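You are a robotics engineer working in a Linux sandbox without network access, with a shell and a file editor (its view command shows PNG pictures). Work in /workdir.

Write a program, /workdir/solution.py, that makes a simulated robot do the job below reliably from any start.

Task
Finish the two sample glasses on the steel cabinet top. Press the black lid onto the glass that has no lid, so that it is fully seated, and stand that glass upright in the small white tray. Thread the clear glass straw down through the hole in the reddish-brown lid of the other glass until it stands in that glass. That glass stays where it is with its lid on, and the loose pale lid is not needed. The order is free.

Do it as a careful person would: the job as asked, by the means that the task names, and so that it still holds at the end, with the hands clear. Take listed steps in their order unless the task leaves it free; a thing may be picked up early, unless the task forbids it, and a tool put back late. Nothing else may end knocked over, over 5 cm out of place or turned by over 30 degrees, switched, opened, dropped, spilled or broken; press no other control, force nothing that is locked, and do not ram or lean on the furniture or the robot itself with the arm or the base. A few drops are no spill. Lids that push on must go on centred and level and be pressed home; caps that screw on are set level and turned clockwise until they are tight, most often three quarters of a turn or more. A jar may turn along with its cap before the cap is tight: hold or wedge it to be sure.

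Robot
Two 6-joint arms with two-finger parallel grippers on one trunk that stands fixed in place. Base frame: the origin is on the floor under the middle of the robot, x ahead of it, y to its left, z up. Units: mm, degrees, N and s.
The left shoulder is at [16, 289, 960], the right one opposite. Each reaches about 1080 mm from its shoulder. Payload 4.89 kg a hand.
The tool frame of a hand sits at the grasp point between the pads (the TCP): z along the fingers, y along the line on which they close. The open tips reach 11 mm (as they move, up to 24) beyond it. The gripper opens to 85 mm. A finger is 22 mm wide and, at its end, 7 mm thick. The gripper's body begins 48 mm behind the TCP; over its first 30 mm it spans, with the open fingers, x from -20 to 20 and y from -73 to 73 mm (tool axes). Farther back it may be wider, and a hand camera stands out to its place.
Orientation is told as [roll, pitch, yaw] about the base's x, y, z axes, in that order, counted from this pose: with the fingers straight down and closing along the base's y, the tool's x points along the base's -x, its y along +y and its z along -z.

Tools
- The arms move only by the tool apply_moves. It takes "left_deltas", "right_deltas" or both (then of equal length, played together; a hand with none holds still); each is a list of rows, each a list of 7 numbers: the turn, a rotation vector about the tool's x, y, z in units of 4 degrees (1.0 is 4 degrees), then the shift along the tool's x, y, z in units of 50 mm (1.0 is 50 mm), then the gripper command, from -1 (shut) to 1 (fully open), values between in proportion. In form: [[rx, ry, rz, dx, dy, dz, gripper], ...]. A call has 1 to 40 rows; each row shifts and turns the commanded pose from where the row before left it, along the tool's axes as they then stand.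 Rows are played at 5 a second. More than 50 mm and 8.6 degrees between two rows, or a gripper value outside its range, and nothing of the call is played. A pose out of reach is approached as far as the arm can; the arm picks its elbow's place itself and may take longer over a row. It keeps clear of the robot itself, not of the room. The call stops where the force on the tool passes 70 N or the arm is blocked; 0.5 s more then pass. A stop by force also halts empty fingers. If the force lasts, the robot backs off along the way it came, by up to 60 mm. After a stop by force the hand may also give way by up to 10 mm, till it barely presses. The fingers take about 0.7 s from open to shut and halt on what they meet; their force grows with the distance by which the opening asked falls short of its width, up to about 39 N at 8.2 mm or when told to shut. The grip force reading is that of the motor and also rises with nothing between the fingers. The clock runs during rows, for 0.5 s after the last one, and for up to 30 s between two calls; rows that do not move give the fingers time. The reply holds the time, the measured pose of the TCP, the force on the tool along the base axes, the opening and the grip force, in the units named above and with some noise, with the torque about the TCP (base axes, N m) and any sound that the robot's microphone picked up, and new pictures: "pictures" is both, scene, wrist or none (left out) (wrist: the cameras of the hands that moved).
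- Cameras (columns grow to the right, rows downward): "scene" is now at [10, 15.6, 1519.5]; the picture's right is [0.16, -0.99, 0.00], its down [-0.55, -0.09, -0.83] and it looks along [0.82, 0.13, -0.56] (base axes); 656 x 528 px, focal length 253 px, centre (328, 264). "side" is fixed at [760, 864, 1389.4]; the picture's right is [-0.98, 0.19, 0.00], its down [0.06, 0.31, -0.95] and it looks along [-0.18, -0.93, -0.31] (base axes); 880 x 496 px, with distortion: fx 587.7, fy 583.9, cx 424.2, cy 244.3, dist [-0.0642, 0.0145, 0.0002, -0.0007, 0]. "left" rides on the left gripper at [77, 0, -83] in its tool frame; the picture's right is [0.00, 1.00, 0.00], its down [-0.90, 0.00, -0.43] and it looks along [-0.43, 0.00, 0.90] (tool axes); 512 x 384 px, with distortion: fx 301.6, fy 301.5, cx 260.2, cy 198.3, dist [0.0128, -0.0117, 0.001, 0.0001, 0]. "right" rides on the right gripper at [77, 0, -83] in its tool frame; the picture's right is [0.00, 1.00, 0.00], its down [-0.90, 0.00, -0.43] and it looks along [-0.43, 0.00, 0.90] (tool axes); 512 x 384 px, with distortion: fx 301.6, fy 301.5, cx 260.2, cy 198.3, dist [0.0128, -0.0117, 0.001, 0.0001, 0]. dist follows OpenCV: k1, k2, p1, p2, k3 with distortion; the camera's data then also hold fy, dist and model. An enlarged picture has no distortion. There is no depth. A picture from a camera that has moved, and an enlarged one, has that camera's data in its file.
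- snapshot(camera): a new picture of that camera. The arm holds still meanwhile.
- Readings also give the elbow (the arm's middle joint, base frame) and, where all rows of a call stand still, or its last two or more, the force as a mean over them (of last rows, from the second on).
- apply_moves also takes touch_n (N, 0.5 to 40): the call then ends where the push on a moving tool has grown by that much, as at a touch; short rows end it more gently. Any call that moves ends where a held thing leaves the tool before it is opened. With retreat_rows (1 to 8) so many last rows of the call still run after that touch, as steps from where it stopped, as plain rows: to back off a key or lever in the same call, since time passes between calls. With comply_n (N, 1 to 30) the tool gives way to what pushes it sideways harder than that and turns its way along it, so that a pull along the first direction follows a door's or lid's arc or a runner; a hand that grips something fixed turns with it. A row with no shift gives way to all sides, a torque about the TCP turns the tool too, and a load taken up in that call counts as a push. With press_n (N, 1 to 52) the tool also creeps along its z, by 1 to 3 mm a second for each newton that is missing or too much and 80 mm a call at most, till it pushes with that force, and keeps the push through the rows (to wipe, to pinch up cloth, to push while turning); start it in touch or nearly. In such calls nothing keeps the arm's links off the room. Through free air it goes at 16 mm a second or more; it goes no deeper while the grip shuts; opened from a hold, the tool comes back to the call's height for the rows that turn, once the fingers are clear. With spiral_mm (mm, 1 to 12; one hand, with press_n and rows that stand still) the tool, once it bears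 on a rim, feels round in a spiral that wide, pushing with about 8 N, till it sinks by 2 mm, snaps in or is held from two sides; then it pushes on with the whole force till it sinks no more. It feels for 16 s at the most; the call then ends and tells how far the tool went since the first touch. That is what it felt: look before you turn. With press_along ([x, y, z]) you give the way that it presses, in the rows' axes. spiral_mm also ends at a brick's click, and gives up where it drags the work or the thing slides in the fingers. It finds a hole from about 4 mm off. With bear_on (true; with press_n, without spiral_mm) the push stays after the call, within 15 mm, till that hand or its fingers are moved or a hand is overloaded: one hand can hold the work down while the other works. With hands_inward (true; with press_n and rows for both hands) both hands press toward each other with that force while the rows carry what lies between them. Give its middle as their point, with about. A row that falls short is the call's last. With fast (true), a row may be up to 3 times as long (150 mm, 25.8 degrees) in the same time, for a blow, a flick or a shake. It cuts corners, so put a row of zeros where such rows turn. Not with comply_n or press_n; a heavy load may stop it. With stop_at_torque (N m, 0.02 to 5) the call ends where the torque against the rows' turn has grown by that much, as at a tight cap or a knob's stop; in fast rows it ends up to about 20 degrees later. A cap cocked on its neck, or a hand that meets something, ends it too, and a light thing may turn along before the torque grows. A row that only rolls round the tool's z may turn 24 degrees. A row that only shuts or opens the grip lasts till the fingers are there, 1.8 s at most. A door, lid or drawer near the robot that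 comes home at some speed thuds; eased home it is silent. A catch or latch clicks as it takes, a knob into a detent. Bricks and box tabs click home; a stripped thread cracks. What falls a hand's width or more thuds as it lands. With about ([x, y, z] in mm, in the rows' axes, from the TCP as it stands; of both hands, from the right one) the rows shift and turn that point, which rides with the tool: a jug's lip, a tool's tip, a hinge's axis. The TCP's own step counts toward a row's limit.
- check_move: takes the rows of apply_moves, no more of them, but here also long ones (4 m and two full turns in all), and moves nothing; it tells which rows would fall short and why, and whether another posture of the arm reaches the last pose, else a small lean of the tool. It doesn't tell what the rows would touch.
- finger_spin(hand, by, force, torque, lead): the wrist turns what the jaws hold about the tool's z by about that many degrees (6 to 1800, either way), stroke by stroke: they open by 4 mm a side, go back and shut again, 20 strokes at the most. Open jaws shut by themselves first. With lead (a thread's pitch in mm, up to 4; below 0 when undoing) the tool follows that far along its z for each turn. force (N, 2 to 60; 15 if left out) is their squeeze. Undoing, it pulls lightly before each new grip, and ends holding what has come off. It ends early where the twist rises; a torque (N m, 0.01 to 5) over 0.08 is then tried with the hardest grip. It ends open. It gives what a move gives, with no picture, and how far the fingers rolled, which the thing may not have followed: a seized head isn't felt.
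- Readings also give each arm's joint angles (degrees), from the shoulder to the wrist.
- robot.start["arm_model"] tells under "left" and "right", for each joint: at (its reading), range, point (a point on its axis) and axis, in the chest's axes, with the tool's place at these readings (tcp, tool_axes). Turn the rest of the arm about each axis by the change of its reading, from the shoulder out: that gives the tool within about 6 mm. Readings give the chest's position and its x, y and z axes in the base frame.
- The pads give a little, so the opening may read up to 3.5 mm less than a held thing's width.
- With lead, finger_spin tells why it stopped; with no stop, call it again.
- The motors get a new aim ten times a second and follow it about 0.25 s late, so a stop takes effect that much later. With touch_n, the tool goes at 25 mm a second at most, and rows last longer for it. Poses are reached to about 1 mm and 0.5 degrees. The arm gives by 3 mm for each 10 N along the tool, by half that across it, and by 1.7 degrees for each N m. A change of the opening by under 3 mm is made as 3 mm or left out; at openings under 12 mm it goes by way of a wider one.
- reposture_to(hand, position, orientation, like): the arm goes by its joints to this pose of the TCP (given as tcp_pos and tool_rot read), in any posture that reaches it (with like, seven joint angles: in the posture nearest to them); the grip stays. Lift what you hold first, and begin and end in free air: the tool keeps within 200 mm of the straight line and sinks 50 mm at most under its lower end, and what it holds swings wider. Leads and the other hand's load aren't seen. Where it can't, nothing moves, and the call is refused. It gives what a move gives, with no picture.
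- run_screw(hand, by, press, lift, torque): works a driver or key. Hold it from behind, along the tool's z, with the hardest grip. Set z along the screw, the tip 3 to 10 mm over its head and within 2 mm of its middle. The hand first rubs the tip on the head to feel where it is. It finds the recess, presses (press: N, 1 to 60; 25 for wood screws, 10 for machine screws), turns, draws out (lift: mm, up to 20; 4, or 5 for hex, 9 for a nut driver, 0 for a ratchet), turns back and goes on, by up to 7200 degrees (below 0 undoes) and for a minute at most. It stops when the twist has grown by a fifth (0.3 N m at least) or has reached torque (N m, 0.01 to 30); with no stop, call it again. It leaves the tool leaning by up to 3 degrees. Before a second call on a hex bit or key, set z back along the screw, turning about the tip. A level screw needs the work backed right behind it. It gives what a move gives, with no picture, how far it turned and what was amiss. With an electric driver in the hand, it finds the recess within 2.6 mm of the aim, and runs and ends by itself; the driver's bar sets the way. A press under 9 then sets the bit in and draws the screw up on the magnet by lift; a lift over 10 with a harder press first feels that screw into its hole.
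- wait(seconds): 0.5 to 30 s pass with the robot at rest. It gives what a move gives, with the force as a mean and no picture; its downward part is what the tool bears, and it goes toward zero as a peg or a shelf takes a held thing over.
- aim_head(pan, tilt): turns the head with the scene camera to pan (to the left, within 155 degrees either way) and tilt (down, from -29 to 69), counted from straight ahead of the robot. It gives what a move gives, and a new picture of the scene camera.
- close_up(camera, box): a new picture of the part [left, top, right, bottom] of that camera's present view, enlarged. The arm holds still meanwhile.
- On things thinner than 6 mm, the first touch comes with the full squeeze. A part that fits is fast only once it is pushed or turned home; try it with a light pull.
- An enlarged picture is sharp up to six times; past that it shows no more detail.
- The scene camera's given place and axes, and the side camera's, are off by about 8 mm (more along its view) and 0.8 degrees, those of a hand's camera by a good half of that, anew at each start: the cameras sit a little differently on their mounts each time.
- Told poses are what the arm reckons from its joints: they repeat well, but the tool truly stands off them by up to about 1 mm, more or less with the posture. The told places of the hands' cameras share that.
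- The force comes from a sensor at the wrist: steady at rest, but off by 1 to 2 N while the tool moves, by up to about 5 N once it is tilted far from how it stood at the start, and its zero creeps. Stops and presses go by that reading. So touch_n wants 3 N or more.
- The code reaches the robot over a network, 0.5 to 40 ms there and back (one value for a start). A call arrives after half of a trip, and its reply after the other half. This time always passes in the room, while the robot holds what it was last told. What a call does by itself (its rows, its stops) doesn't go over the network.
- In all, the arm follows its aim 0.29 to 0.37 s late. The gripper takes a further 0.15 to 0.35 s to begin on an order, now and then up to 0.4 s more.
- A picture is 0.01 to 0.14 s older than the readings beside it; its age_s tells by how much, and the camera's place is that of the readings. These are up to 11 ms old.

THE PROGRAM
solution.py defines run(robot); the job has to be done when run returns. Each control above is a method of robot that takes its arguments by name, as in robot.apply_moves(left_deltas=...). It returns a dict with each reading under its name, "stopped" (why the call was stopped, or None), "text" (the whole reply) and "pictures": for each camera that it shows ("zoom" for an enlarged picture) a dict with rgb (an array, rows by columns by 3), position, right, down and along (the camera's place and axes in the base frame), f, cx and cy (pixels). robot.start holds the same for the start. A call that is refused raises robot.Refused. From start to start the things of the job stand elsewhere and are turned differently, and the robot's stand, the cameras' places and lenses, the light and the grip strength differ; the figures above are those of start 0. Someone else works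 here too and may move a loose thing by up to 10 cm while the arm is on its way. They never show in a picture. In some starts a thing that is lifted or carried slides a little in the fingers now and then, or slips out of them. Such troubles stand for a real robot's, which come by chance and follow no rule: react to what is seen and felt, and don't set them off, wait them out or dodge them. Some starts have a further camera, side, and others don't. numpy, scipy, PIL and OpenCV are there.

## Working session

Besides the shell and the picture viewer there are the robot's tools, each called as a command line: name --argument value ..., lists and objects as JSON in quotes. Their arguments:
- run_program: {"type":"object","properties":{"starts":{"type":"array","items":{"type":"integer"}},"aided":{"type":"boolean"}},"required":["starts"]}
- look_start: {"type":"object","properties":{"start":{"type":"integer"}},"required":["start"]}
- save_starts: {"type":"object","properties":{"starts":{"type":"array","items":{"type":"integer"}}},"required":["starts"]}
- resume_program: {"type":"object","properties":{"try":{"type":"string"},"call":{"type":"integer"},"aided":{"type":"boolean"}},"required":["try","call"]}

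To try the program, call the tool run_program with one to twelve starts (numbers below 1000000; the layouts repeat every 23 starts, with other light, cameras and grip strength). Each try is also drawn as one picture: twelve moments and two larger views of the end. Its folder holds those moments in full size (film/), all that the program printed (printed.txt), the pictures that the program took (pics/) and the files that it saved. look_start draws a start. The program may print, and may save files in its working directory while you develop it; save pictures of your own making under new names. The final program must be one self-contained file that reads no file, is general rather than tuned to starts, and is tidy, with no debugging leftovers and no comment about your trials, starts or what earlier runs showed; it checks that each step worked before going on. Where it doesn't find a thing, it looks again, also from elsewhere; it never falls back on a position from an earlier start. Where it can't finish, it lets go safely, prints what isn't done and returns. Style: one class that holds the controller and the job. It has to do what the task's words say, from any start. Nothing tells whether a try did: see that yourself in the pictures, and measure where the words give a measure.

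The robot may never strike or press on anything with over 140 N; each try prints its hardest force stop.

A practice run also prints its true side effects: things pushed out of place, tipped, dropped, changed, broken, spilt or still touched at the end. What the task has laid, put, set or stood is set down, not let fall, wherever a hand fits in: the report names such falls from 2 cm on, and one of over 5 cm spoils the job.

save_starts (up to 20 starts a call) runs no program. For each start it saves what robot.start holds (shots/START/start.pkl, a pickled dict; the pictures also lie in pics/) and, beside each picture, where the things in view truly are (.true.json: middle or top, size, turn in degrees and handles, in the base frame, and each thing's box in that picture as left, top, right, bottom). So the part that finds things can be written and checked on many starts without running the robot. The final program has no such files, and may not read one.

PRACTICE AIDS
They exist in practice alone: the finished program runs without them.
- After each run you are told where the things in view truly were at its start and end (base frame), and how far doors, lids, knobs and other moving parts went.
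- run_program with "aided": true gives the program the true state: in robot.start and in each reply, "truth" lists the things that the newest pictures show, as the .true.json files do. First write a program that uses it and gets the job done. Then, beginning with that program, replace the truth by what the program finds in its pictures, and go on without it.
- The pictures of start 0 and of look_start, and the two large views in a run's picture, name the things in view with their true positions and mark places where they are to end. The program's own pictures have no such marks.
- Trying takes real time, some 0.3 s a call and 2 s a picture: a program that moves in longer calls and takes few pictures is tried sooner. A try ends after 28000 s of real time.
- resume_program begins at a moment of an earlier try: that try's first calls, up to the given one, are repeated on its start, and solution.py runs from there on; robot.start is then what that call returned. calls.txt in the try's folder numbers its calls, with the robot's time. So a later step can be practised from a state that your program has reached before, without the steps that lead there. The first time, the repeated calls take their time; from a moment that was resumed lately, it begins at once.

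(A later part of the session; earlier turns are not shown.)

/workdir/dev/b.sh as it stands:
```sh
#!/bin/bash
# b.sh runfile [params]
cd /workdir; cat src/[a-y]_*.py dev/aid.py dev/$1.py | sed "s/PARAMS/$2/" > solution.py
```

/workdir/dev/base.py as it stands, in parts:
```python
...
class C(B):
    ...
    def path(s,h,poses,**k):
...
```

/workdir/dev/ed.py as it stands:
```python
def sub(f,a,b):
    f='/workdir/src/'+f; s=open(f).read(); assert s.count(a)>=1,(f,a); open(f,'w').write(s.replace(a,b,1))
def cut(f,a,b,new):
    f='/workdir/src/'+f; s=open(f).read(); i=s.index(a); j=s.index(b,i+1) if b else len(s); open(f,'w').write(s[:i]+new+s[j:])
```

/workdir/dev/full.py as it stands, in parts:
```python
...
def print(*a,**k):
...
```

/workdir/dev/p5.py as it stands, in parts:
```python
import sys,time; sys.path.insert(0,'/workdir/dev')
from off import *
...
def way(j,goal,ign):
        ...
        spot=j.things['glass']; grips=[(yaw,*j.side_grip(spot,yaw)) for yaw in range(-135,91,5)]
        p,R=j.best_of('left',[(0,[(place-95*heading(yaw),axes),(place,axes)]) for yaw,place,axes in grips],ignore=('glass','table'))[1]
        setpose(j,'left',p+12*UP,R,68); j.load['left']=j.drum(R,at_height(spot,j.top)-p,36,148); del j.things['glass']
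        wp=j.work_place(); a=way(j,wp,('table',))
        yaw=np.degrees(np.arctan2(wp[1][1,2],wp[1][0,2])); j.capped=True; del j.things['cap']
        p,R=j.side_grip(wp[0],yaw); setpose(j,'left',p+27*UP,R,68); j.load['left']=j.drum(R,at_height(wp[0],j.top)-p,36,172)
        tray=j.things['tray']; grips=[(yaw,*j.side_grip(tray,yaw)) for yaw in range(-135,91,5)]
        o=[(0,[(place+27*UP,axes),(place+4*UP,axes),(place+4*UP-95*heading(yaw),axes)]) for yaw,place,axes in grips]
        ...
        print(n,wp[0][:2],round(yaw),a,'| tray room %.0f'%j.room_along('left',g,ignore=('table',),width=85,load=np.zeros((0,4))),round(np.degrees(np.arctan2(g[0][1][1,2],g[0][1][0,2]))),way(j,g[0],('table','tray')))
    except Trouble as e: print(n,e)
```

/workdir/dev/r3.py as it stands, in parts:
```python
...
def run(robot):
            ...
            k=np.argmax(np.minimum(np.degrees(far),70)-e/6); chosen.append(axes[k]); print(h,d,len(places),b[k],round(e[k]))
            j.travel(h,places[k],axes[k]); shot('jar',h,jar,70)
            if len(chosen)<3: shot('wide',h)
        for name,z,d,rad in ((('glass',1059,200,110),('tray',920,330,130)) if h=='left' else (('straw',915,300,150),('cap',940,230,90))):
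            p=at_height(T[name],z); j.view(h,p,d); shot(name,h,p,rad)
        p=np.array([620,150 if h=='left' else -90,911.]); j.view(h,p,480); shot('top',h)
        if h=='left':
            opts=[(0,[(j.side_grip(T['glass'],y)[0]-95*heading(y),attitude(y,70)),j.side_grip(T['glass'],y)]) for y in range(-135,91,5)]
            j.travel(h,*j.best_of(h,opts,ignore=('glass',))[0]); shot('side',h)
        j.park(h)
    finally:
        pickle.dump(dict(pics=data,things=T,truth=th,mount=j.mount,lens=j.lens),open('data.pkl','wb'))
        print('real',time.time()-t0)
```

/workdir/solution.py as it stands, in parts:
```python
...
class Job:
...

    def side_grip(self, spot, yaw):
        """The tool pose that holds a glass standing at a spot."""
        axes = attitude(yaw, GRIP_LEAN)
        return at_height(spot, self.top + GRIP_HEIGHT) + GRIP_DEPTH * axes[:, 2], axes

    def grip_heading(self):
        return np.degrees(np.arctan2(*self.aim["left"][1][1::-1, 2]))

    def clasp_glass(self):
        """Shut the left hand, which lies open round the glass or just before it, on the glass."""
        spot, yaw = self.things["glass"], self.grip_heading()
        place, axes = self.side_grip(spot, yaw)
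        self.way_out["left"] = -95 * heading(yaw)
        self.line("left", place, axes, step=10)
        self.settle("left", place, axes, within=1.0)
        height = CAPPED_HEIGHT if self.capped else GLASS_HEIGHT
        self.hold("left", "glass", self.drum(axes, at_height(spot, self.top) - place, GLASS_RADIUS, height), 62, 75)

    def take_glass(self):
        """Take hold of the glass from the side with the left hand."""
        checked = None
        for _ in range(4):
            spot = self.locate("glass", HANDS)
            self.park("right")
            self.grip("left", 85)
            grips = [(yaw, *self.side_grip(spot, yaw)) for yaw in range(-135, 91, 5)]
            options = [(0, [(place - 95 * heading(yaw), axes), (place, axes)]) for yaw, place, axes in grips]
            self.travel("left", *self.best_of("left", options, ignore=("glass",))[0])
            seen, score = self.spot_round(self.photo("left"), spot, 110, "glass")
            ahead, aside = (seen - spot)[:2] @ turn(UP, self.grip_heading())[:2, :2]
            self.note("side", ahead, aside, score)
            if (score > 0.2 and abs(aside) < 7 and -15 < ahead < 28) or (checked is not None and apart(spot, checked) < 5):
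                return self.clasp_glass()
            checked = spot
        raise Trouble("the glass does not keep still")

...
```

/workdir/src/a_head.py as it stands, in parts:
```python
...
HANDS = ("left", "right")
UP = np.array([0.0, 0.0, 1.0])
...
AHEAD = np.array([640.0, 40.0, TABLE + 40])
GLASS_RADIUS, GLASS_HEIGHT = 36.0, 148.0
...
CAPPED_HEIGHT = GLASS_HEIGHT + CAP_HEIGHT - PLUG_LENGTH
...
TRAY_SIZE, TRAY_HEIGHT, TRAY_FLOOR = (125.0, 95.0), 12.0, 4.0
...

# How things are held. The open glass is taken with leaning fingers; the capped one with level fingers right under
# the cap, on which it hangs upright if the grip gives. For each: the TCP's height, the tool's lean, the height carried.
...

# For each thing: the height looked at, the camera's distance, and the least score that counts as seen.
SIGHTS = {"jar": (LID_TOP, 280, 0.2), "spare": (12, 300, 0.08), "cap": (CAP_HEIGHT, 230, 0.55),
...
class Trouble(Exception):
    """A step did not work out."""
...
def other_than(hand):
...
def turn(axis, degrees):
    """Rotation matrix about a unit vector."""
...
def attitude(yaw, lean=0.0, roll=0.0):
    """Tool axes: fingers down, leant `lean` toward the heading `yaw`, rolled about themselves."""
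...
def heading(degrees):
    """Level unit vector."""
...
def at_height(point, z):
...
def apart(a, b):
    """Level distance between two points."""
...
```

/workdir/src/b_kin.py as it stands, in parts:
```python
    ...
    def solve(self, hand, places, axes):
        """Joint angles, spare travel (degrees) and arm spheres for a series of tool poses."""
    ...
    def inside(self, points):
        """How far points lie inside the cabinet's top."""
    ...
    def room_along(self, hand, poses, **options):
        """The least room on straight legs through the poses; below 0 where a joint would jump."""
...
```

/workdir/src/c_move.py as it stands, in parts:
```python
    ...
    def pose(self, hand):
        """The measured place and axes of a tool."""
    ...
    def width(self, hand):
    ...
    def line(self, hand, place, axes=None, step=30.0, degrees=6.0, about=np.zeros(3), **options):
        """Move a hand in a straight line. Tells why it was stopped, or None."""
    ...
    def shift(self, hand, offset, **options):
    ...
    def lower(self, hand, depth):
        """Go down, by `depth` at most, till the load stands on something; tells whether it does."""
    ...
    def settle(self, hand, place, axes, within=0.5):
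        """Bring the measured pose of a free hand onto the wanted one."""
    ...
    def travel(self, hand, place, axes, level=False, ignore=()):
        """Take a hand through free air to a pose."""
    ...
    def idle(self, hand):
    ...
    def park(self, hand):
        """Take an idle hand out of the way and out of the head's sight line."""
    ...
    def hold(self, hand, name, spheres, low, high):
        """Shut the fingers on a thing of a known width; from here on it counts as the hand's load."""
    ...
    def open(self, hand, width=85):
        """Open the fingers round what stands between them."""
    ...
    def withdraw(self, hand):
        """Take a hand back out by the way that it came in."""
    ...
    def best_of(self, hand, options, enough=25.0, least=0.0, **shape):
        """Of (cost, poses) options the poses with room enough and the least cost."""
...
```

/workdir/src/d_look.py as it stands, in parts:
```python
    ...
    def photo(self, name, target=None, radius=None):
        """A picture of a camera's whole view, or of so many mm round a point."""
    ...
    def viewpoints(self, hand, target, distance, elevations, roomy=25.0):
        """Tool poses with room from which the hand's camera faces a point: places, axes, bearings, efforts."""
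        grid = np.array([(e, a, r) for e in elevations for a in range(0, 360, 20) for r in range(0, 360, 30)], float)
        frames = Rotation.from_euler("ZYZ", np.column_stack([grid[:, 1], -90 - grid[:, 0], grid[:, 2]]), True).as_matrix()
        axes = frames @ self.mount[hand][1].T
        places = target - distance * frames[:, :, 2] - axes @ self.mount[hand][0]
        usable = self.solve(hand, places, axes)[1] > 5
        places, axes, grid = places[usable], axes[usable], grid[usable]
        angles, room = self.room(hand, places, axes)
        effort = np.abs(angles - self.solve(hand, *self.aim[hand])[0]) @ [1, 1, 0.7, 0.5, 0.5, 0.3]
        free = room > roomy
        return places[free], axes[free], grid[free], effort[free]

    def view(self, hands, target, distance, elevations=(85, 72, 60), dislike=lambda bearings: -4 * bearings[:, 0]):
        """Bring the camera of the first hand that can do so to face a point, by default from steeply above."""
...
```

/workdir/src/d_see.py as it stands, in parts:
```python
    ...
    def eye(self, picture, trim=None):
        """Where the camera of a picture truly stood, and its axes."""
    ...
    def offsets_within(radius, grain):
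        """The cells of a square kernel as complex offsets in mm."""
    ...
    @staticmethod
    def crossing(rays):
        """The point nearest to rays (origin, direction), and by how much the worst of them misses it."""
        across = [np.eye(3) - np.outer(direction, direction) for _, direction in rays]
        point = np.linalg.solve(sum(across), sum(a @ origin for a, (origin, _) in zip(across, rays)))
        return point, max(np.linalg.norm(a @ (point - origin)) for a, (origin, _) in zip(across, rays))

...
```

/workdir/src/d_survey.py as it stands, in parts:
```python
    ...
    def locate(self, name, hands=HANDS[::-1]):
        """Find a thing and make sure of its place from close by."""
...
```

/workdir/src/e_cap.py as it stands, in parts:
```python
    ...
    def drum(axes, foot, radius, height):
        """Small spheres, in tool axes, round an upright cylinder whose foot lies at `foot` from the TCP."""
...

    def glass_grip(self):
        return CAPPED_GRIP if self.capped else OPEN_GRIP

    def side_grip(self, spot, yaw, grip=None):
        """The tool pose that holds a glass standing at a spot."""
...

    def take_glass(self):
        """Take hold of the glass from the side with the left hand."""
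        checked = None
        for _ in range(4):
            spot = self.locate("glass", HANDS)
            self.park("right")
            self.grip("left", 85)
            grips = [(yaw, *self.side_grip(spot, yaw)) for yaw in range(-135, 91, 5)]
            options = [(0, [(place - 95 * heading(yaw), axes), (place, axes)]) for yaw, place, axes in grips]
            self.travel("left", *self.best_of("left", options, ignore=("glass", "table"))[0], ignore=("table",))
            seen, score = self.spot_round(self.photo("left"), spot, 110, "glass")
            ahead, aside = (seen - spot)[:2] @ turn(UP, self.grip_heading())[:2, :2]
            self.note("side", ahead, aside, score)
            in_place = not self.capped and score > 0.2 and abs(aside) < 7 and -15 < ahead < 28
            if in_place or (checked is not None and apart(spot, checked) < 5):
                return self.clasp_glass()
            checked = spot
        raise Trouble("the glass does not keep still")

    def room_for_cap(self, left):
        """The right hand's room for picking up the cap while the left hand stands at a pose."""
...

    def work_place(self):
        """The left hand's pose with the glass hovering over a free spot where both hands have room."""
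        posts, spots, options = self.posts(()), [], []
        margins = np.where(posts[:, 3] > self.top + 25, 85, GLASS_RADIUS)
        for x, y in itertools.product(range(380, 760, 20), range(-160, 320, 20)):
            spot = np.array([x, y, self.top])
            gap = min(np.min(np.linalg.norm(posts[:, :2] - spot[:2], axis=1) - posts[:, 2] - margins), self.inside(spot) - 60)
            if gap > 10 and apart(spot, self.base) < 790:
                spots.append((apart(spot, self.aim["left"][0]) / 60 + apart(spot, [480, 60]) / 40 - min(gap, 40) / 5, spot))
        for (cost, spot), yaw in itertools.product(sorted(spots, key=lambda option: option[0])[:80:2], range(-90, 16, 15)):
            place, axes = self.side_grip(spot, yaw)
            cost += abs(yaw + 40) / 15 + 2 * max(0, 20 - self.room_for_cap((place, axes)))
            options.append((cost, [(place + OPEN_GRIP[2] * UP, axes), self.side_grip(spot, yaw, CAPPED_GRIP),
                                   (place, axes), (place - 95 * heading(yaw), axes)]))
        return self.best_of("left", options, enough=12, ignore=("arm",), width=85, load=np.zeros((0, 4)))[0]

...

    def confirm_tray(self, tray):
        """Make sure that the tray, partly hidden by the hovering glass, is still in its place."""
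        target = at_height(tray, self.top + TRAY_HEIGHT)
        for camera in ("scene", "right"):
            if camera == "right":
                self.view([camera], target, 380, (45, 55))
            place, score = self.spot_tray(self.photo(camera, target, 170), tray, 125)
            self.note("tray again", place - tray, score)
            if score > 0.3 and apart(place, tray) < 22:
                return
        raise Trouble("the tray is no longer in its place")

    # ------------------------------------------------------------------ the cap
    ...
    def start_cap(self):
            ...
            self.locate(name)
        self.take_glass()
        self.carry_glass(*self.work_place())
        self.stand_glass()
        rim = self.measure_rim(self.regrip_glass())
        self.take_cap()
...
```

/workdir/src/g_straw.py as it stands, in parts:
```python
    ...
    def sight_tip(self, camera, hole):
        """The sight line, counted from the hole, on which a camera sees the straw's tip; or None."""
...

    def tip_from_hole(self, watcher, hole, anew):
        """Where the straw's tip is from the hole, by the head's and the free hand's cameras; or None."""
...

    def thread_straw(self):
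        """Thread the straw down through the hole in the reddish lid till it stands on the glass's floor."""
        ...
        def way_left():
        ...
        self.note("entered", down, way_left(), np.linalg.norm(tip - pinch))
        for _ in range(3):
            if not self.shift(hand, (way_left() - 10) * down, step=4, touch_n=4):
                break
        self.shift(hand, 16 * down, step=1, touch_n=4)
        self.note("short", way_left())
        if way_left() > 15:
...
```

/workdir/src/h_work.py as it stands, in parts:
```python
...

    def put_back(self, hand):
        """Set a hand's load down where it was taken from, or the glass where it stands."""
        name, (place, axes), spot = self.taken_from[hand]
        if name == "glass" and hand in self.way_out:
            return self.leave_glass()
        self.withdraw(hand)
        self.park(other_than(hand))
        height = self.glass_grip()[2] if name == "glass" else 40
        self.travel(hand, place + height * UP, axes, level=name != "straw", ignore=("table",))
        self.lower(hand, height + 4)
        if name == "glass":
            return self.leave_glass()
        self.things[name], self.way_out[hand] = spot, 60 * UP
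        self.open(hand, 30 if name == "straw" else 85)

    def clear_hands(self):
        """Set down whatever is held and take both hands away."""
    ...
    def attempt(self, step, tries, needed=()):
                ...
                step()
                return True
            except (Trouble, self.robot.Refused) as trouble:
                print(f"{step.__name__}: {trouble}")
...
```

```bash
cd /workdir; cat > /tmp/e3.py <<'E'
import sys; sys.path.insert(0,'/workdir/dev')
from ed import *
cut('a_head.py','# How things are held','# For each thing','''# Where things are held: heights of the TCP over their feet, and the tool's lean for the glass. The capped glass is
# held by its cap, so that it stays upright if the grip gives.
GLASS_GRIP, CAPPED_GRIP, GRIP_LEAN = 109.0, 148.0, 70.0
CAP_GRIP, STRAW_GRIP = 27.0, 20.0
PLUG = np.array([0.0, 0.0, CAP_GRIP])

# The glass is carried this low, round all that lies about; only the tray's rim is passed higher.
CARRY, OVER_RIM = 12.0, 29.0

''')
cut('e_cap.py','    def glass_grip(','    def take_glass(','''    def side_grip(self, spot, yaw):
        """The tool pose that holds the glass standing at a spot."""
        height, depth = (CAPPED_GRIP, -3) if self.capped else (GLASS_GRIP, 3)
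        return at_height(spot, self.top + height) + depth * heading(yaw), attitude(yaw, GRIP_LEAN)

    def grip_heading(self):
        return np.degrees(np.arctan2(*self.aim["left"][1][1::-1, 2]))

    def clasp_glass(self):
        """Shut the left hand, which lies open round the glass or just before it, on the glass."""
        spot, yaw = self.things["glass"], self.grip_heading()
        place, axes = self.side_grip(spot, yaw)
        self.way_out["left"] = -95 * heading(yaw)
        self.line("left", place, axes, step=10)
        self.settle("left", place, axes, within=1.0)
        height, widths = (CAPPED_HEIGHT, (70, 79)) if self.capped else (GLASS_HEIGHT, (62, 75))
        self.hold("left", "glass", self.drum(axes, at_height(spot, self.top) - place, GLASS_RADIUS, height), *widths)
        self.note("clasped", self.width("left"))

''')
sub('e_cap.py','''ignore=("glass", "table"))[0], ignore=("table",))''','''ignore=("glass",))[0])''')
cut('e_cap.py','    def work_place(','    def confirm_tray(','''    def elbow_room(self, spot):
        """How much room there is to spare round the glass if it stands at a spot."""
        posts = self.posts(())
        margins = np.where(posts[:, 3] > self.top + 25, 85, GLASS_RADIUS)
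        return min(np.min(np.linalg.norm(posts[:, :2] - spot[:2], axis=1) - posts[:, 2] - margins), self.inside(spot) - 60)

    def work_place(self):
        """The left hand's pose with the glass on a free spot where both hands have room."""
        spots, options = [], []
        for x, y in itertools.product(range(380, 760, 20), range(-160, 320, 20)):
            spot = np.array([x, y, self.top])
            gap = self.elbow_room(spot)
            if gap > 10 and apart(spot, self.base) < 790:
                spots.append((apart(spot, self.aim["left"][0]) / 60 + apart(spot, [480, 60]) / 40 - min(gap, 40) / 5, spot))
        for (cost, spot), yaw in itertools.product(sorted(spots, key=lambda option: option[0])[:80:2], range(-90, 16, 15)):
            place, axes = self.side_grip(spot, yaw)
            cost += abs(yaw + 40) / 15 + 2 * max(0, 20 - self.room_for_cap((place, axes)))
            options.append((cost, [(place, axes), (place + 40 * UP, axes), (place - 95 * heading(yaw), axes)]))
        return self.best_of("left", options, enough=12, ignore=("arm",), width=85, load=np.zeros((0, 4)))[0]

    def carry_glass(self, place, axes):
        """Take the held glass, low and upright, to where the hand has this pose, till it stands there."""
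        del self.way_out["left"]
        self.shift("left", CARRY * UP, step=8)
        self.travel("left", place + CARRY * UP, axes, level=True, ignore=("table",))
        self.stand_glass()

    def stand_glass(self):
        """Lower the held glass till it stands."""
        if not self.lower("left", 2 * OVER_RIM):
            raise Trouble("the glass finds nothing to stand on")
        self.way_out["left"] = -95 * heading(self.grip_heading())
        self.note("stood", self.aim["left"][0][2] - self.side_grip(AHEAD, 0)[0][2], self.width("left"))

    def leave_glass(self):
        """Open the left hand, which stays round the standing glass."""
        self.things["glass"] = self.pose("left")[0]
        self.way_out["left"] = -95 * heading(self.grip_heading())
        self.open("left")

    def regrip_glass(self):
        """Let go of the glass, see how deep it stands between the fingers and take a fresh hold of it."""
        self.leave_glass()
        guess, along = self.things["glass"], heading(self.grip_heading())
        target = at_height(guess, self.top + (CAPPED_HEIGHT if self.capped else GLASS_HEIGHT))
        spot = self.spot("glass", [self.photo(self.view(["right"], target, 210), target, 90)], guess, 30, doubt=0.5)
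        if spot is None or apart(spot, guess) > 22:
            raise Trouble("the glass does not stand in the left hand")
        self.things["glass"] = guess + (spot - guess) @ along * along
        self.clasp_glass()
        return spot

    def beside_tray(self, tray):
        """The left hand's pose with the glass on a free spot from which it can go straight into the tray."""
        options = []
        for bearing, yaw in itertools.product(range(0, 360, 20), range(-130, 91, 10)):
            spot = at_height(tray, self.top) + 125 * heading(bearing)
            (beside, axes), (within, _) = self.side_grip(spot, yaw), self.side_grip(tray, yaw)
            cost = apart(beside, self.aim["left"][0]) / 40 + abs(yaw - self.grip_heading()) / 20
            if self.elbow_room(spot) > -10:
                options.append((cost + max(0, 10 - self.elbow_room(spot)),
                                [(beside, axes), (within, axes), (within - 95 * heading(yaw), axes)]))
        return self.best_of("left", options, width=85, load=np.zeros((0, 4)))[0]

    def pass_rim(self, tray):
        """Lift the glass from beside the tray into it. The way slopes, so a glass that has slid down is felt."""
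        start, within = self.aim["left"][0], self.side_grip(tray, self.grip_heading())[0]
        del self.way_out["left"]
        self.shift("left", OVER_RIM * UP, step=8)
        if self.line("left", at_height(within, start[2] + TRAY_HEIGHT + 7), step=5, touch_n=4):
            trouble = "the glass touched something on its way into the tray"
        elif not self.tray_in_place(tray):
            trouble = "the tray is no longer in its place"
        else:
            return self.stand_glass()
        self.shift("left", 20 * UP, step=8)
        self.line("left", at_height(start, self.aim["left"][0][2]), step=12)
        raise Trouble(trouble)

    def stand_in_tray(self):
        """Stand the capped glass in the middle of the tray."""
        tray = self.locate("tray")
        if self.idle("left"):
            self.take_glass()
        else:
            self.regrip_glass()
        self.park("right")
        place, axes = self.beside_tray(tray)
        self.carry_glass(place, axes)
        if self.aim["left"][0][2] > place[2] + 5:
            self.leave_glass()
            self.things["glass"] += 3 * heading(self.grip_heading())
            self.clasp_glass()
        self.pass_rim(tray)
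        self.leave_glass()
        self.withdraw("left")
        glass = self.locate("glass", HANDS)
        offset = np.abs((glass - tray)[:2] @ turn(UP, tray[2])[:2, :2])
        self.note("in tray", offset)
        if (offset > np.array(TRAY_SIZE) / 2 - GLASS_RADIUS - 3).any():
            raise Trouble("the glass does not stand in the tray")

''')
sub('e_cap.py','''    def confirm_tray(self, tray):
        """Make sure that the tray, partly hidden by the hovering glass, is still in its place."""
        target = at_height(tray, self.top + TRAY_HEIGHT)
        for camera in ("scene", "right"):
            if camera == "right":
                self.view([camera], target, 380, (45, 55))
''','''    def tray_in_place(self, tray):
        """Whether the tray, partly hidden by the hovering glass, shows where it was."""
        target = at_height(tray, self.top + TRAY_HEIGHT)
        for camera in ("scene", "right"):
            if camera == "right":
                self.view([camera], target, 380, (45, 55))
''')
sub('e_cap.py','''                return
        raise Trouble("the tray is no longer in its place")''','''                return True
        return False''')
sub('e_cap.py','''        self.carry_glass(*self.work_place())
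        self.stand_glass()
''','''        self.carry_glass(*self.work_place())
''')
cut('h_work.py','    def put_back(','    def clear_hands(','''    def put_back(self, hand):
        """Stand the held glass where it is; lay another load down where it was taken from."""
        name, (place, axes), spot = self.taken_from[hand]
        if name == "glass":
            if hand not in self.way_out:
                self.stand_glass()
            return self.leave_glass()
        self.withdraw(hand)
        self.park(other_than(hand))
        self.travel(hand, place + 40 * UP, axes, level=name == "cap", ignore=("table",))
        self.lower(hand, 44)
        self.things[name], self.way_out[hand] = spot, 60 * UP
        self.open(hand, 30 if name == "straw" else 85)

''')
# watcher keeps clear of the working hand's way down
sub('d_look.py','''        angles, room = self.room(hand, places, axes)
''','''        other, turned = self.pose(other_than(hand))
        angles, room = self.room(hand, places, axes)
        room = np.minimum(room, self.room(hand, places, axes, other_pose=(other - 45 * UP, turned))[1])
''')
sub('d_see.py','''    def crossing(rays):
        """The point nearest to rays (origin, direction), and by how much the worst of them misses it."""
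        across = [np.eye(3) - np.outer(direction, direction) for _, direction in rays]
        point = np.linalg.solve(sum(across), sum(a @ origin for a, (origin, _) in zip(across, rays)))
''','''    def crossing(rays, height, trust):
        """The point nearest to rays (origin, direction) and, as trusted, to a height; and how far a ray misses it."""
        across = [np.eye(3) - np.outer(direction, direction) for _, direction in rays]
        point = np.linalg.solve(sum(across) + trust * np.outer(UP, UP),
                                sum(a @ origin for a, (origin, _) in zip(across, rays)) + trust * height * UP)
''')
cut('g_straw.py','    def tip_from_hole(','    def thread_straw(','''    def sight_lines(self, watcher, hole, anew):
        """Sight lines to the straw's tip from the head and the free hand, which seeks a view across the others."""
        rays = [ray for ray in [self.sight_tip("scene", hole)] if ray]

        def likeness(bearings):
            views = Rotation.from_euler("ZY", bearings[:, 1::-1], True).apply([1, 0, 0])
            return 600 * np.max([np.abs(views @ direction) for _, direction in rays or [(0, heading(0))]], 0).clip(0.5)

        for look in range(3 if anew else 1):
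            if anew:
                try:
                    self.view([watcher], hole + 12 * UP, 220, (40, 48, 56), likeness)
                except NoWay:
                    break
            rays += [ray for ray in [self.sight_tip(watcher, hole)] if ray]
            if not rays or min((a[1] @ b[1] for a, b in itertools.combinations(rays, 2)), default=1) < 0.9:
                break
        return rays

    def steer_tip(self, hand, tip, goal):
        """Bring a point of the tool to a place, going by the measured pose."""
        for _ in range(8):
            place, axes = self.pose(hand)
            error = goal - place - axes @ tip
            if np.hypot(*error[:2]) < 0.25 and abs(error[2]) < 1.5:
                return
            if self.shift(hand, error * (1 if np.linalg.norm(error) > 2 else 0.7), step=3, touch_n=5):
                return self.shift(hand, 5 * UP)

    def next_aim(self, bumps):
        """The likeliest offset of the hole's true middle, given where the tip has met the lid instead."""
        cells = self.offsets_within(2.5, 0.1).ravel()
        odds = np.exp(-0.5 * (np.abs(cells) / 0.7) ** 2)
        for bump in bumps:
            odds *= 1 - 0.9 * np.exp(-(np.abs(cells - complex(*bump[:2])) / 0.8) ** 4)
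        return np.array([cells[odds.argmax()].real, cells[odds.argmax()].imag, 0])

    def start_straw(self, hand, tip, hole):
        """Aim the straw's tip at the hole by sight and touch and slip it in; tells where the tip is in tool axes."""
        def offset():
            place, axes = self.pose(hand)
            return place + axes @ tip - hole

        anew, unseen, bumps = True, 0, []
        for _ in range(16):
            rays = self.sight_lines(other_than(hand), hole, anew)
            seen, miss = self.crossing(rays, offset()[2], 0.3 if bumps else 0.005) if rays else (None, np.inf)
            self.note("offset", seen, miss)
            anew = miss > 0.8 or len(rays) < 2
            if miss > 0.8:
                unseen += 1
                if unseen > 4:
                    break
                if self.shift(hand, -8 * UP, step=1, touch_n=3.5):
                    self.shift(hand, 13 * UP, step=3)
                continue
            tip = tip + (seen - offset()) @ self.pose(hand)[1]
            for _ in range(2 if np.hypot(*seen[:2]) < 2 and seen[2] < 14 else 0):
                self.steer_tip(hand, tip, hole + 2.5 * UP + self.next_aim(bumps))
                if not self.shift(hand, -20 * UP, step=1, touch_n=3.5):
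                    return tip
                bumps.append(offset())
                self.note("bump", bumps[-1])
                tip = tip - bumps[-1][2] * UP @ self.pose(hand)[1]
                self.shift(hand, 4 * UP, step=2)
                if abs(bumps[-1][2]) > 1:
                    bumps[-1] = 9 * heading(0)
                    break
            self.steer_tip(hand, tip, hole + 11 * UP)
        raise Trouble("the straw's tip does not find the hole")

''')
sub('g_straw.py','''        for _ in range(3):
            if not self.shift(hand, (way_left() - 10) * down, step=4, touch_n=4):
                break
        self.shift(hand, 16 * down, step=1, touch_n=4)
''','''        self.park(other_than(hand))
        if not self.shift(hand, (way_left() - 10) * down, step=4, touch_n=5):
            self.shift(hand, 16 * down, step=1, touch_n=4)
''')
E
python /tmp/e3.py; grep -n "GRIP_DEPTH\|glass_grip\|OPEN_GRIP\|confirm_tray" src/*.py
python - <<'E'
s=open('/workdir/dev/p5.py').read()
s=s.replace("ignore=('glass','table')","ignore=('glass',)").replace("a=way(j,wp,('table',))","a=way(j,(wp[0]+12*UP,wp[1]),('table',))").replace("p+27*UP","p+12*UP")
i=s.index("        tray=j.things['tray']"); k=s.index("    except Trouble")
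s=s[:i]+'''        t=time.time(); tray=j.things['tray']; g=j.beside_tray(tray)
        print(n,wp[0][:2],round(yaw),a,'| beside',g[0][:2]-tray[:2],round(np.degrees(np.arctan2(g[1][1,2],g[1][0,2]))),'%.1fs'%(time.time()-t),way(j,(g[0]+12*UP,g[1]),('table',)))
'''+s[k:]
open('/workdir/dev/p5.py','w').write(s)
E
python dev/p5.py
```

```text
0 [582.1 157.9] -45 len 69 rise 0 room 27 0.0s | beside [-127.3    1.9] -40 0.8s len 124 rise 0 room 18 0.0s
1 [562.1 157.9] -45 len 62 rise 0 room 27 0.0s | beside [-64.4 110.6] -50 0.8s len 69 rise 0 room 18 0.0s
2 [582.1 137.9] -45 len 111 rise 0 room 27 0.0s | beside [-127.3    1.9] -40 1.0s len 124 rise 0 room 18 0.0s
3 [602.1  57.9] -45 len 194 rise 0 room 34 0.0s | beside [-119.8  -40.8] -40 0.8s len 125 rise 0 room 19 0.0s
4 [522.1 117.9] -45 len 12 rise 0 room 40 0.0s | beside [-119.8  -40.8] -40 0.5s len 199 rise 0 room 19 0.0s
5 [582.1 157.9] -45 len 83 rise 0 room 27 0.0s | beside [-98.4 -78.8] -30 0.5s len 114 rise 0 room 20 0.0s
6 [620. -43.] -90 len 55 rise 0 room 30 0.0s | beside [  21.2 -120.1] -80 0.4s len 943 rise 96 room 18 4.4s
7 [522.1 117.9] -45 len 59 rise 0 room 27 0.0s | beside [-119.8   44.7] -40 0.8s len 237 rise 0 room 20 0.0s
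8 [460. 117.] -90 len 15 rise 0 room 30 0.0s | beside [-95.2 -77.4] -100 0.5s len 47 rise 0 room 18 0.0s
9 [522.1 117.9] -45 len 130 rise 0 room 27 0.0s | beside [-98.6 -79.3] -20 0.5s len 138 rise 0 room 19 0.0s
10 [562.1  97.9] -45 len 46 rise 0 room 31 0.0s | beside [-119.8  -40.8] -40 0.7s len 146 rise 0 room 19 0.0s
11 [582.1  77.9] -45 len 192 rise 0 room 27 0.0s | beside [ -65.1 -106.8] -30 0.6s len 87 rise 0 room 18 0.0s
12 [520. 157.] -90 len 42 rise 0 room 34 0.0s | beside [-125.    3.] -90 1.0s len 45 rise 0 room 18 0.0s
13 [522.1 117.9] -45 len 280 rise 0 room 20 0.0s | beside [ -65.5 -107.7] -10 0.3s len 99 rise 0 room 20 0.0s
14 [562.1 137.9] -45 len 88 rise 0 room 25 0.0s | beside [-119.8  -40.8] -40 0.7s len 31 rise 0 room 19 0.0s
15 [562.1  97.9] -45 len 319 rise 0 room 29 0.0s | beside [ -65.1 -106.8] -30 0.7s len 57 rise 0 room 18 0.0s
16 [582.1 157.9] -45 len 30 rise 0 room 27 0.0s | beside [-119.8   44.7] -40 0.6s len 156 rise 0 room 20 0.0s
17 [642.1  17.9] -45 len 36 rise 0 room 27 0.0s | beside [  60.2 -106.3] -40 0.7s len 48 rise 0 room 20 0.0s
18 [542.1 117.9] -45 len 232 rise 0 room 24 0.0s | beside [-119.8  -40.8] -40 0.6s len 159 rise 0 room 19 0.0s
19 [562.1  97.9] -45 len 12 rise 0 room 33 0.0s | beside [-127.3    1.9] -40 0.5s len 232 rise 0 room 18 0.0s
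20 [602.1  37.9] -45 len 173 rise 0 room 21 0.0s | beside [-119.8  -40.8] -40 0.8s len 106 rise 0 room 19 0.0s
21 [502.1  77.9] -45 len 365 rise 0 room 18 0.0s | beside [-119.4  -40.5] -50 0.8s len 17 rise 0 room 20 0.0s
22 [542.1 117.9] -45 len 195 rise 0 room 27 0.0s | beside [-127.3    1.9] -40 0.8s len 157 rise 0 room 18 0.0s
```

```bash
cd /workdir; cat > /tmp/e4.py <<'E'
import sys; sys.path.insert(0,'/workdir/dev')
from ed import *
sub('e_cap.py','''                spots.append((apart(spot, self.aim["left"][0]) / 60 + apart(spot, [480, 60]) / 40 - min(gap, 40) / 5, spot))
''','''                way = apart(spot, self.aim["left"][0]) + apart(spot, self.things["tray"])
                spots.append((way / 80 + apart(spot, [480, 100]) / 40 - min(gap, 40) / 5, spot))
''')
sub('e_cap.py','''            cost = apart(beside, self.aim["left"][0]) / 40 + abs(yaw - self.grip_heading()) / 20
            if self.elbow_room(spot) > -10:
                options.append((cost + max(0, 10 - self.elbow_room(spot)),
                                [(beside, axes), (within, axes), (within - 95 * heading(yaw), axes)]))
''','''            if self.elbow_room(spot) > -10:
                hindrance = 18 - self.room_along("left", [self.aim["left"], (beside, axes)], ignore=("table", "arm"))
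                cost = (apart(beside, self.aim["left"][0]) / 40 + abs(yaw - self.grip_heading()) / 20
                        + max(0, 10 - self.elbow_room(spot)) + max(0, hindrance) / 4)
                options.append((cost, [(beside, axes), (within, axes), (within - 95 * heading(yaw), axes)]))
''')
E
python /tmp/e4.py; python dev/p5.py; grep -n "max(0, trial - 300)" src/*.py
```

```text
0 [582.1 157.9] -45 len 69 rise 0 room 27 0.0s | beside [-127.3    1.9] -40 1.2s len 124 rise 0 room 18 0.0s
1 [562.1 157.9] -45 len 62 rise 0 room 27 0.0s | beside [-64.4 110.6] -50 1.2s len 69 rise 0 room 18 0.0s
2 [582.1 137.9] -45 len 111 rise 0 room 27 0.0s | beside [-127.3    1.9] -40 1.6s len 124 rise 0 room 18 0.0s
3 [582.1  77.9] -45 len 221 rise 0 room 34 0.0s | beside [-119.8  -40.8] -40 1.2s len 143 rise 0 room 19 0.0s
4 [522.1 117.9] -45 len 12 rise 0 room 40 0.0s | beside [-119.8  -40.8] -40 0.9s len 199 rise 0 room 19 0.0s
5 [582.1 157.9] -45 len 83 rise 0 room 27 0.0s | beside [-98.4 -78.8] -30 0.7s len 114 rise 0 room 20 0.0s
6 [602.1 117.9] -45 len 190 rise 0 room 30 0.0s | beside [-119.8   44.7] -40 0.6s len 236 rise 0 room 20 0.0s
7 [522.1 117.9] -45 len 59 rise 0 room 27 0.0s | beside [-119.8   44.7] -40 1.1s len 237 rise 0 room 20 0.0s
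8 [460. 117.] -90 len 15 rise 0 room 30 0.0s | beside [-95.2 -77.4] -100 0.7s len 47 rise 0 room 18 0.0s
9 [522.1 137.9] -45 len 113 rise 0 room 27 0.0s | beside [-98.6 -79.3] -20 0.5s len 123 rise 0 room 19 0.0s
10 [582.1 117.9] -45 len 24 rise 0 room 31 0.0s | beside [-119.8  -40.8] -40 1.0s len 124 rise 0 room 19 0.0s
11 [522.1 117.9] -45 len 260 rise 0 room 27 0.0s | beside [-98.4 -78.8] -30 0.8s len 90 rise 0 room 20 0.0s
12 [520. 157.] -90 len 42 rise 0 room 34 0.0s | beside [-125.    3.] -90 1.6s len 45 rise 0 room 18 0.0s
13 [522.1 117.9] -45 len 280 rise 0 room 20 0.0s | beside [ -65.5 -107.7] -10 0.5s len 99 rise 0 room 20 0.0s
14 [562.1 137.9] -45 len 88 rise 0 room 25 0.0s | beside [-119.8  -40.8] -40 1.0s len 31 rise 0 room 19 0.0s
15 [562.1 137.9] -45 len 365 rise 0 room 29 0.1s | beside [-98.4 -78.8] -30 1.0s len 28 rise 0 room 20 0.0s
16 [562.6 178.5] -30 len 15 rise 0 room 27 0.0s | beside [-120.1   44.3] -30 0.9s len 162 rise 0 room 20 0.0s
17 [642.1  17.9] -45 len 36 rise 0 room 27 0.0s | beside [  60.2 -106.3] -40 1.1s len 48 rise 0 room 20 0.0s
18 [522.1 117.9] -45 len 215 rise 0 room 28 0.0s | beside [-119.8  -40.8] -40 1.0s len 176 rise 0 room 19 0.0s
19 [562.1  97.9] -45 len 12 rise 0 room 33 0.0s | beside [-119.8  -40.8] -40 0.9s len 233 rise 0 room 19 0.0s
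20 [582.1  57.9] -45 len 201 rise 0 room 21 0.0s | beside [-119.8  -40.8] -40 1.2s len 112 rise 0 room 19 0.0s
21 [502.1  77.9] -45 len 365 rise 0 room 18 0.0s | beside [-119.4  -40.5] -50 1.1s len 17 rise 0 room 20 0.0s
22 [542.1 117.9] -45 len 195 rise 0 room 27 0.0s | beside [-127.3    1.9] -40 1.3s len 157 rise 0 room 18 0.0s
src/c_move.py:38:                detour[:, 2] = self.rng.uniform(0, max(0, trial - 300) / 3 if level else 1.5 * size, 2)
```

```bash
cd /workdir; cat > /tmp/e5.py <<'E'
import sys; sys.path.insert(0,'/workdir/dev')
from ed import *
cut('e_cap.py','''        place, axes = self.beside_tray(tray)''','''        self.note("in tray"''','''        if apart(self.aim["left"][0], tray) > 110:
            place, axes = self.beside_tray(tray)
            self.carry_glass(place, axes)
            if self.aim["left"][0][2] > place[2] + 5:
                self.leave_glass()
                self.things["glass"] += 3 * heading(self.grip_heading())
                self.clasp_glass()
        self.pass_rim(tray)
        self.leave_glass()
        self.withdraw("left")
        glass, tray = self.locate("glass", HANDS), self.locate("tray", HANDS)
        offset = np.abs((glass - tray)[:2] @ turn(UP, tray[2])[:2, :2])
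''')
E
python /tmp/e5.py; dev/b.sh full; python -c "import ast;ast.parse(open('solution.py').read())"
```

```text
(no output)
```

run_program --starts '[47,0,6,53,56,57]'

```text
start 47: the program ran to its end; ended at 587 s after 378 calls; force stops 0; side effects: glass tipped; picture: runs/115_start47/film.png
truly, at the start (base frame, mm): drinking glass middle [501.0, 147.0, 985.0], turned 151.0 degrees; white weighing tray top [655.0, -12.0, 913.0], turned 43.0 degrees; glass straw middle [595.0, -148.0, 915.0], turned 164.0 degrees; dark-lidded drinking glass middle [821.0, -176.0, 985.0], turned -171.0 degrees; black plastic lid middle [495.0, 0.0, 927.0], turned -45.0 degrees
truly, at the end (base frame, mm): drinking glass middle [502.0, 180.0, 947.0], turned 85.0 degrees; white weighing tray top [655.0, -12.0, 913.0], turned 43.0 degrees; glass straw middle [821.0, -175.0, 1015.0], turned 135.0 degrees; dark-lidded drinking glass middle [820.0, -175.0, 985.0], turned -172.0 degrees
truly, parts that move: top supply cabinet drawer slides from 0 (shut) to 475 (open) mm: 0 at the start, 0 to 0 on the way, 0 at the end; second supply cabinet drawer slides from 0 (shut) to 475 (open) mm: 0 at the start, 0 to 0 on the way, 0 at the end
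stand_in_tray: the left hand missed the glass
stand_in_tray: the glass was not found
stand_in_tray: the glass was not found
stand_in_tray: the glass was not found
Not done: the glass does not stand in the tray.

start 0: the program ran to its end; ended at 306 s after 153 calls; force stops 0; side effects: glass is still touched; black lid is still touched; picture: runs/115_start0/film.png
truly, at the start (base frame, mm): drinking glass middle [620.0, 218.0, 985.0], turned 93.0 degrees; white weighing tray top [831.0, 170.0, 913.0], turned -104.0 degrees; glass straw middle [578.0, -61.0, 915.0], turned 103.0 degrees; dark-lidded drinking glass middle [711.0, -165.0, 985.0], turned -178.0 degrees; black plastic lid middle [460.0, 35.0, 927.0], turned -45.0 degrees; dark bamboo lid middle [711.0, -165.0, 1058.0], turned -178.0 degrees
truly, at the end (base frame, mm): drinking glass middle [577.0, 161.0, 985.0], turned 47.0 degrees; white weighing tray top [831.0, 170.0, 913.0], turned -104.0 degrees; glass straw middle [578.0, -61.0, 915.0], turned 103.0 degrees; dark-lidded drinking glass middle [711.0, -165.0, 985.0], turned -178.0 degrees; black plastic lid middle [576.0, 163.0, 1123.0], turned 120.0 degrees; top supply cabinet drawer middle [619.0, 159.0, 779.0], slid to 0.0 (shut 0.0, open 475.0); weighing tray middle [831.0, 170.0, 917.0], turned -104.0 degrees; bamboo lid middle [882.0, 47.0, 919.0], turned -45.0 degrees; dark bamboo lid middle [711.0, -165.0, 1058.0], turned -178.0 degrees; second supply cabinet drawer middle [619.0, 159.0, 635.0], slid to 0.0 (shut 0.0, open 475.0)
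truly, parts that move: top supply cabinet drawer slides from 0 (shut) to 475 (open) mm: 0 at the start, 0 to 0 on the way, 0 at the end; second supply cabinet drawer slides from 0 (shut) to 475 (open) mm: 0 at the start, 0 to 0 on the way, 0 at the end
cap_glass: the cap does not start into the glass
clearing up: the right hand finds no free way to [458.  34. 976.]
cap_glass: no hand finds a place to look from
clearing up: the right hand finds no free way to [458.  34. 976.]
cap_glass: no hand finds a place to look from
clearing up: the right hand finds no free way to [458.  34. 976.]
cap_glass: no hand finds a place to look from
clearing up: the right hand finds no free way to [458.  34. 976.]
cap_glass: no hand finds a place to look from
clearing up: the right hand finds no free way to [458.  34. 976.]
stand_in_tray: no hand finds a place to look from
clearing up: the right hand finds no free way to [458.  34. 976.]
stand_in_tray: no hand finds a place to look from
clearing up: the right hand finds no free way to [458.  34. 976.]
stand_in_tray: no hand finds a place to look from
clearing up: the right hand finds no free way to [458.  34. 976.]
stand_in_tray: no hand finds a place to look from
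clearing up: the right hand finds no free way to [458.  34. 976.]
thread_straw: no hand finds a place to look from
clearing up: the right hand finds no free way to [458.  34. 976.]
thread_straw: no hand finds a place to look from
clearing up: the right hand finds no free way to [458.  34. 976.]
thread_straw: no hand finds a place to look from
clearing up: the right hand finds no free way to [458.  34. 976.]
thread_straw: no hand finds a place to look from
clearing up: the right hand finds no free way to [458.  34. 976.]
thread_straw: no hand finds a place to look from
clearing up: the right hand finds no free way to [458.  34. 976.]
thread_straw: no hand finds a place to look from
clearing up: the right hand finds no free way to [458.  34. 976.]
clear_hands: the right hand finds no free way to [458.  34. 976.]
clearing up: the right hand finds no free way to [458.  34. 976.]
clear_hands: the right hand finds no free way to [458.  34. 976.]
clearing up: the right hand finds no free way to [458.  34. 976.]
Not done: the black lid is not seated; the glass does not stand in the tray; the straw is not threaded.

start 6: the program ran to its end; ended at 558 s after 322 calls; force stops 0; side effects: none; picture: runs/115_start6/film.png
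truly, at the start (base frame, mm): drinking glass middle [572.0, -67.0, 985.0], turned -12.0 degrees; white weighing tray top [905.0, 221.0, 913.0], turned -100.0 degrees; glass straw middle [653.0, -173.0, 915.0], turned -127.0 degrees; dark-lidded drinking glass middle [773.0, 104.0, 985.0], turned 108.0 degrees; black plastic lid middle [460.0, 36.0, 927.0], turned -45.0 degrees
truly, at the end (base frame, mm): drinking glass middle [905.0, 219.0, 989.0], turned -43.0 degrees; white weighing tray top [905.0, 221.0, 913.0], turned -100.0 degrees; glass straw middle [773.0, 105.0, 1015.0], turned -136.0 degrees; dark-lidded drinking glass middle [773.0, 105.0, 985.0], turned 108.0 degrees
truly, parts that move: top supply cabinet drawer slides from 0 (shut) to 475 (open) mm: 0 at the start, 0 to 0 on the way, 0 at the end; second supply cabinet drawer slides from 0 (shut) to 475 (open) mm: 0 at the start, 0 to 0 on the way, 0 at the end
Done.

start 53: the program ran to its end; ended at 873 s after 495 calls; force stops 0; side effects: none; picture: runs/115_start53/film.png
truly, at the start (base frame, mm): drinking glass middle [526.0, 180.0, 985.0], turned -4.0 degrees; white weighing tray top [875.0, 46.0, 913.0], turned -80.0 degrees; glass straw middle [626.0, -197.0, 915.0], turned -131.0 degrees; dark-lidded drinking glass middle [660.0, -272.0, 985.0], turned 105.0 degrees; black plastic lid middle [460.0, -35.0, 927.0], turned -45.0 degrees; dark bamboo lid middle [660.0, -272.0, 1058.0], turned 105.0 degrees
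truly, at the end (base frame, mm): drinking glass middle [666.0, 384.0, 985.0], turned 113.0 degrees; white weighing tray top [875.0, 46.0, 913.0], turned -81.0 degrees; glass straw middle [660.0, -272.0, 1015.0], turned -21.0 degrees; dark-lidded drinking glass middle [660.0, -272.0, 985.0], turned 105.0 degrees; black plastic lid middle [666.0, 384.0, 1066.0], turned -65.0 degrees; dark bamboo lid middle [660.0, -272.0, 1058.0], turned 105.0 degrees
truly, parts that move: top supply cabinet drawer slides from 0 (shut) to 475 (open) mm: 0 at the start, 0 to 0 on the way, 0 at the end; second supply cabinet drawer slides from 0 (shut) to 475 (open) mm: 0 at the start, 0 to 0 on the way, 0 at the end
stand_in_tray: the glass does not stand in the tray
stand_in_tray: the glass does not stand in the tray
stand_in_tray: the glass does not stand in the tray
thread_straw: the right hand missed the straw
Done.

start 56: the program ran to its end; ended at 823 s after 459 calls; force stops 0; side effects: none; picture: runs/115_start56/film.png
truly, at the start (base frame, mm): drinking glass middle [605.0, 116.0, 985.0], turned 3.0 degrees; white weighing tray top [824.0, 161.0, 913.0], turned -80.0 degrees; glass straw middle [562.0, -104.0, 915.0], turned -126.0 degrees; dark-lidded drinking glass middle [774.0, -152.0, 985.0], turned -39.0 degrees; black plastic lid middle [424.0, 0.0, 927.0], turned -45.0 degrees
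truly, at the end (base frame, mm): drinking glass middle [698.0, 335.0, 985.0], turned 101.0 degrees; white weighing tray top [824.0, 160.0, 913.0], turned -80.0 degrees; glass straw middle [775.0, -152.0, 1015.0], turned 170.0 degrees; dark-lidded drinking glass middle [773.0, -151.0, 985.0], turned -39.0 degrees; black plastic lid middle [698.0, 335.0, 1066.0], turned -98.0 degrees
truly, parts that move: top supply cabinet drawer slides from 0 (shut) to 475 (open) mm: 0 at the start, 0 to 0 on the way, 0 at the end; second supply cabinet drawer slides from 0 (shut) to 475 (open) mm: 0 at the start, 0 to 0 on the way, 0 at the end
stand_in_tray: the glass does not stand in the tray
stand_in_tray: the tray is no longer in its place
stand_in_tray: the tray is no longer in its place
stand_in_tray: the tray is no longer in its place
Not done: the glass does not stand in the tray.

start 57: the program ran to its end; ended at 493 s after 280 calls; force stops 0; side effects: none; picture: runs/115_start57/film.png
truly, at the start (base frame, mm): drinking glass middle [769.0, 38.0, 985.0], turned -31.0 degrees; white weighing tray top [675.0, 269.0, 913.0], turned 30.0 degrees; glass straw middle [696.0, -144.0, 915.0], turned -145.0 degrees; dark-lidded drinking glass middle [802.0, -163.0, 985.0], turned 119.0 degrees; black plastic lid middle [460.0, -35.0, 927.0], turned -45.0 degrees; dark bamboo lid middle [802.0, -163.0, 1058.0], turned 119.0 degrees; weighing tray middle [675.0, 269.0, 917.0], turned 30.0 degrees
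truly, at the end (base frame, mm): drinking glass middle [674.0, 268.0, 989.0], turned -85.0 degrees; white weighing tray top [675.0, 269.0, 913.0], turned 30.0 degrees; glass straw middle [804.0, -163.0, 1015.0], turned 140.0 degrees; dark-lidded drinking glass middle [803.0, -163.0, 985.0], turned 119.0 degrees; black plastic lid middle [674.0, 268.0, 1070.0], turned 134.0 degrees
truly, parts that move: top supply cabinet drawer slides from 0 (shut) to 475 (open) mm: 0 at the start, 0 to 0 on the way, 0 at the end; second supply cabinet drawer slides from 0 (shut) to 475 (open) mm: 0 at the start, 0 to 0 on the way, 0 at the end
Done.
```

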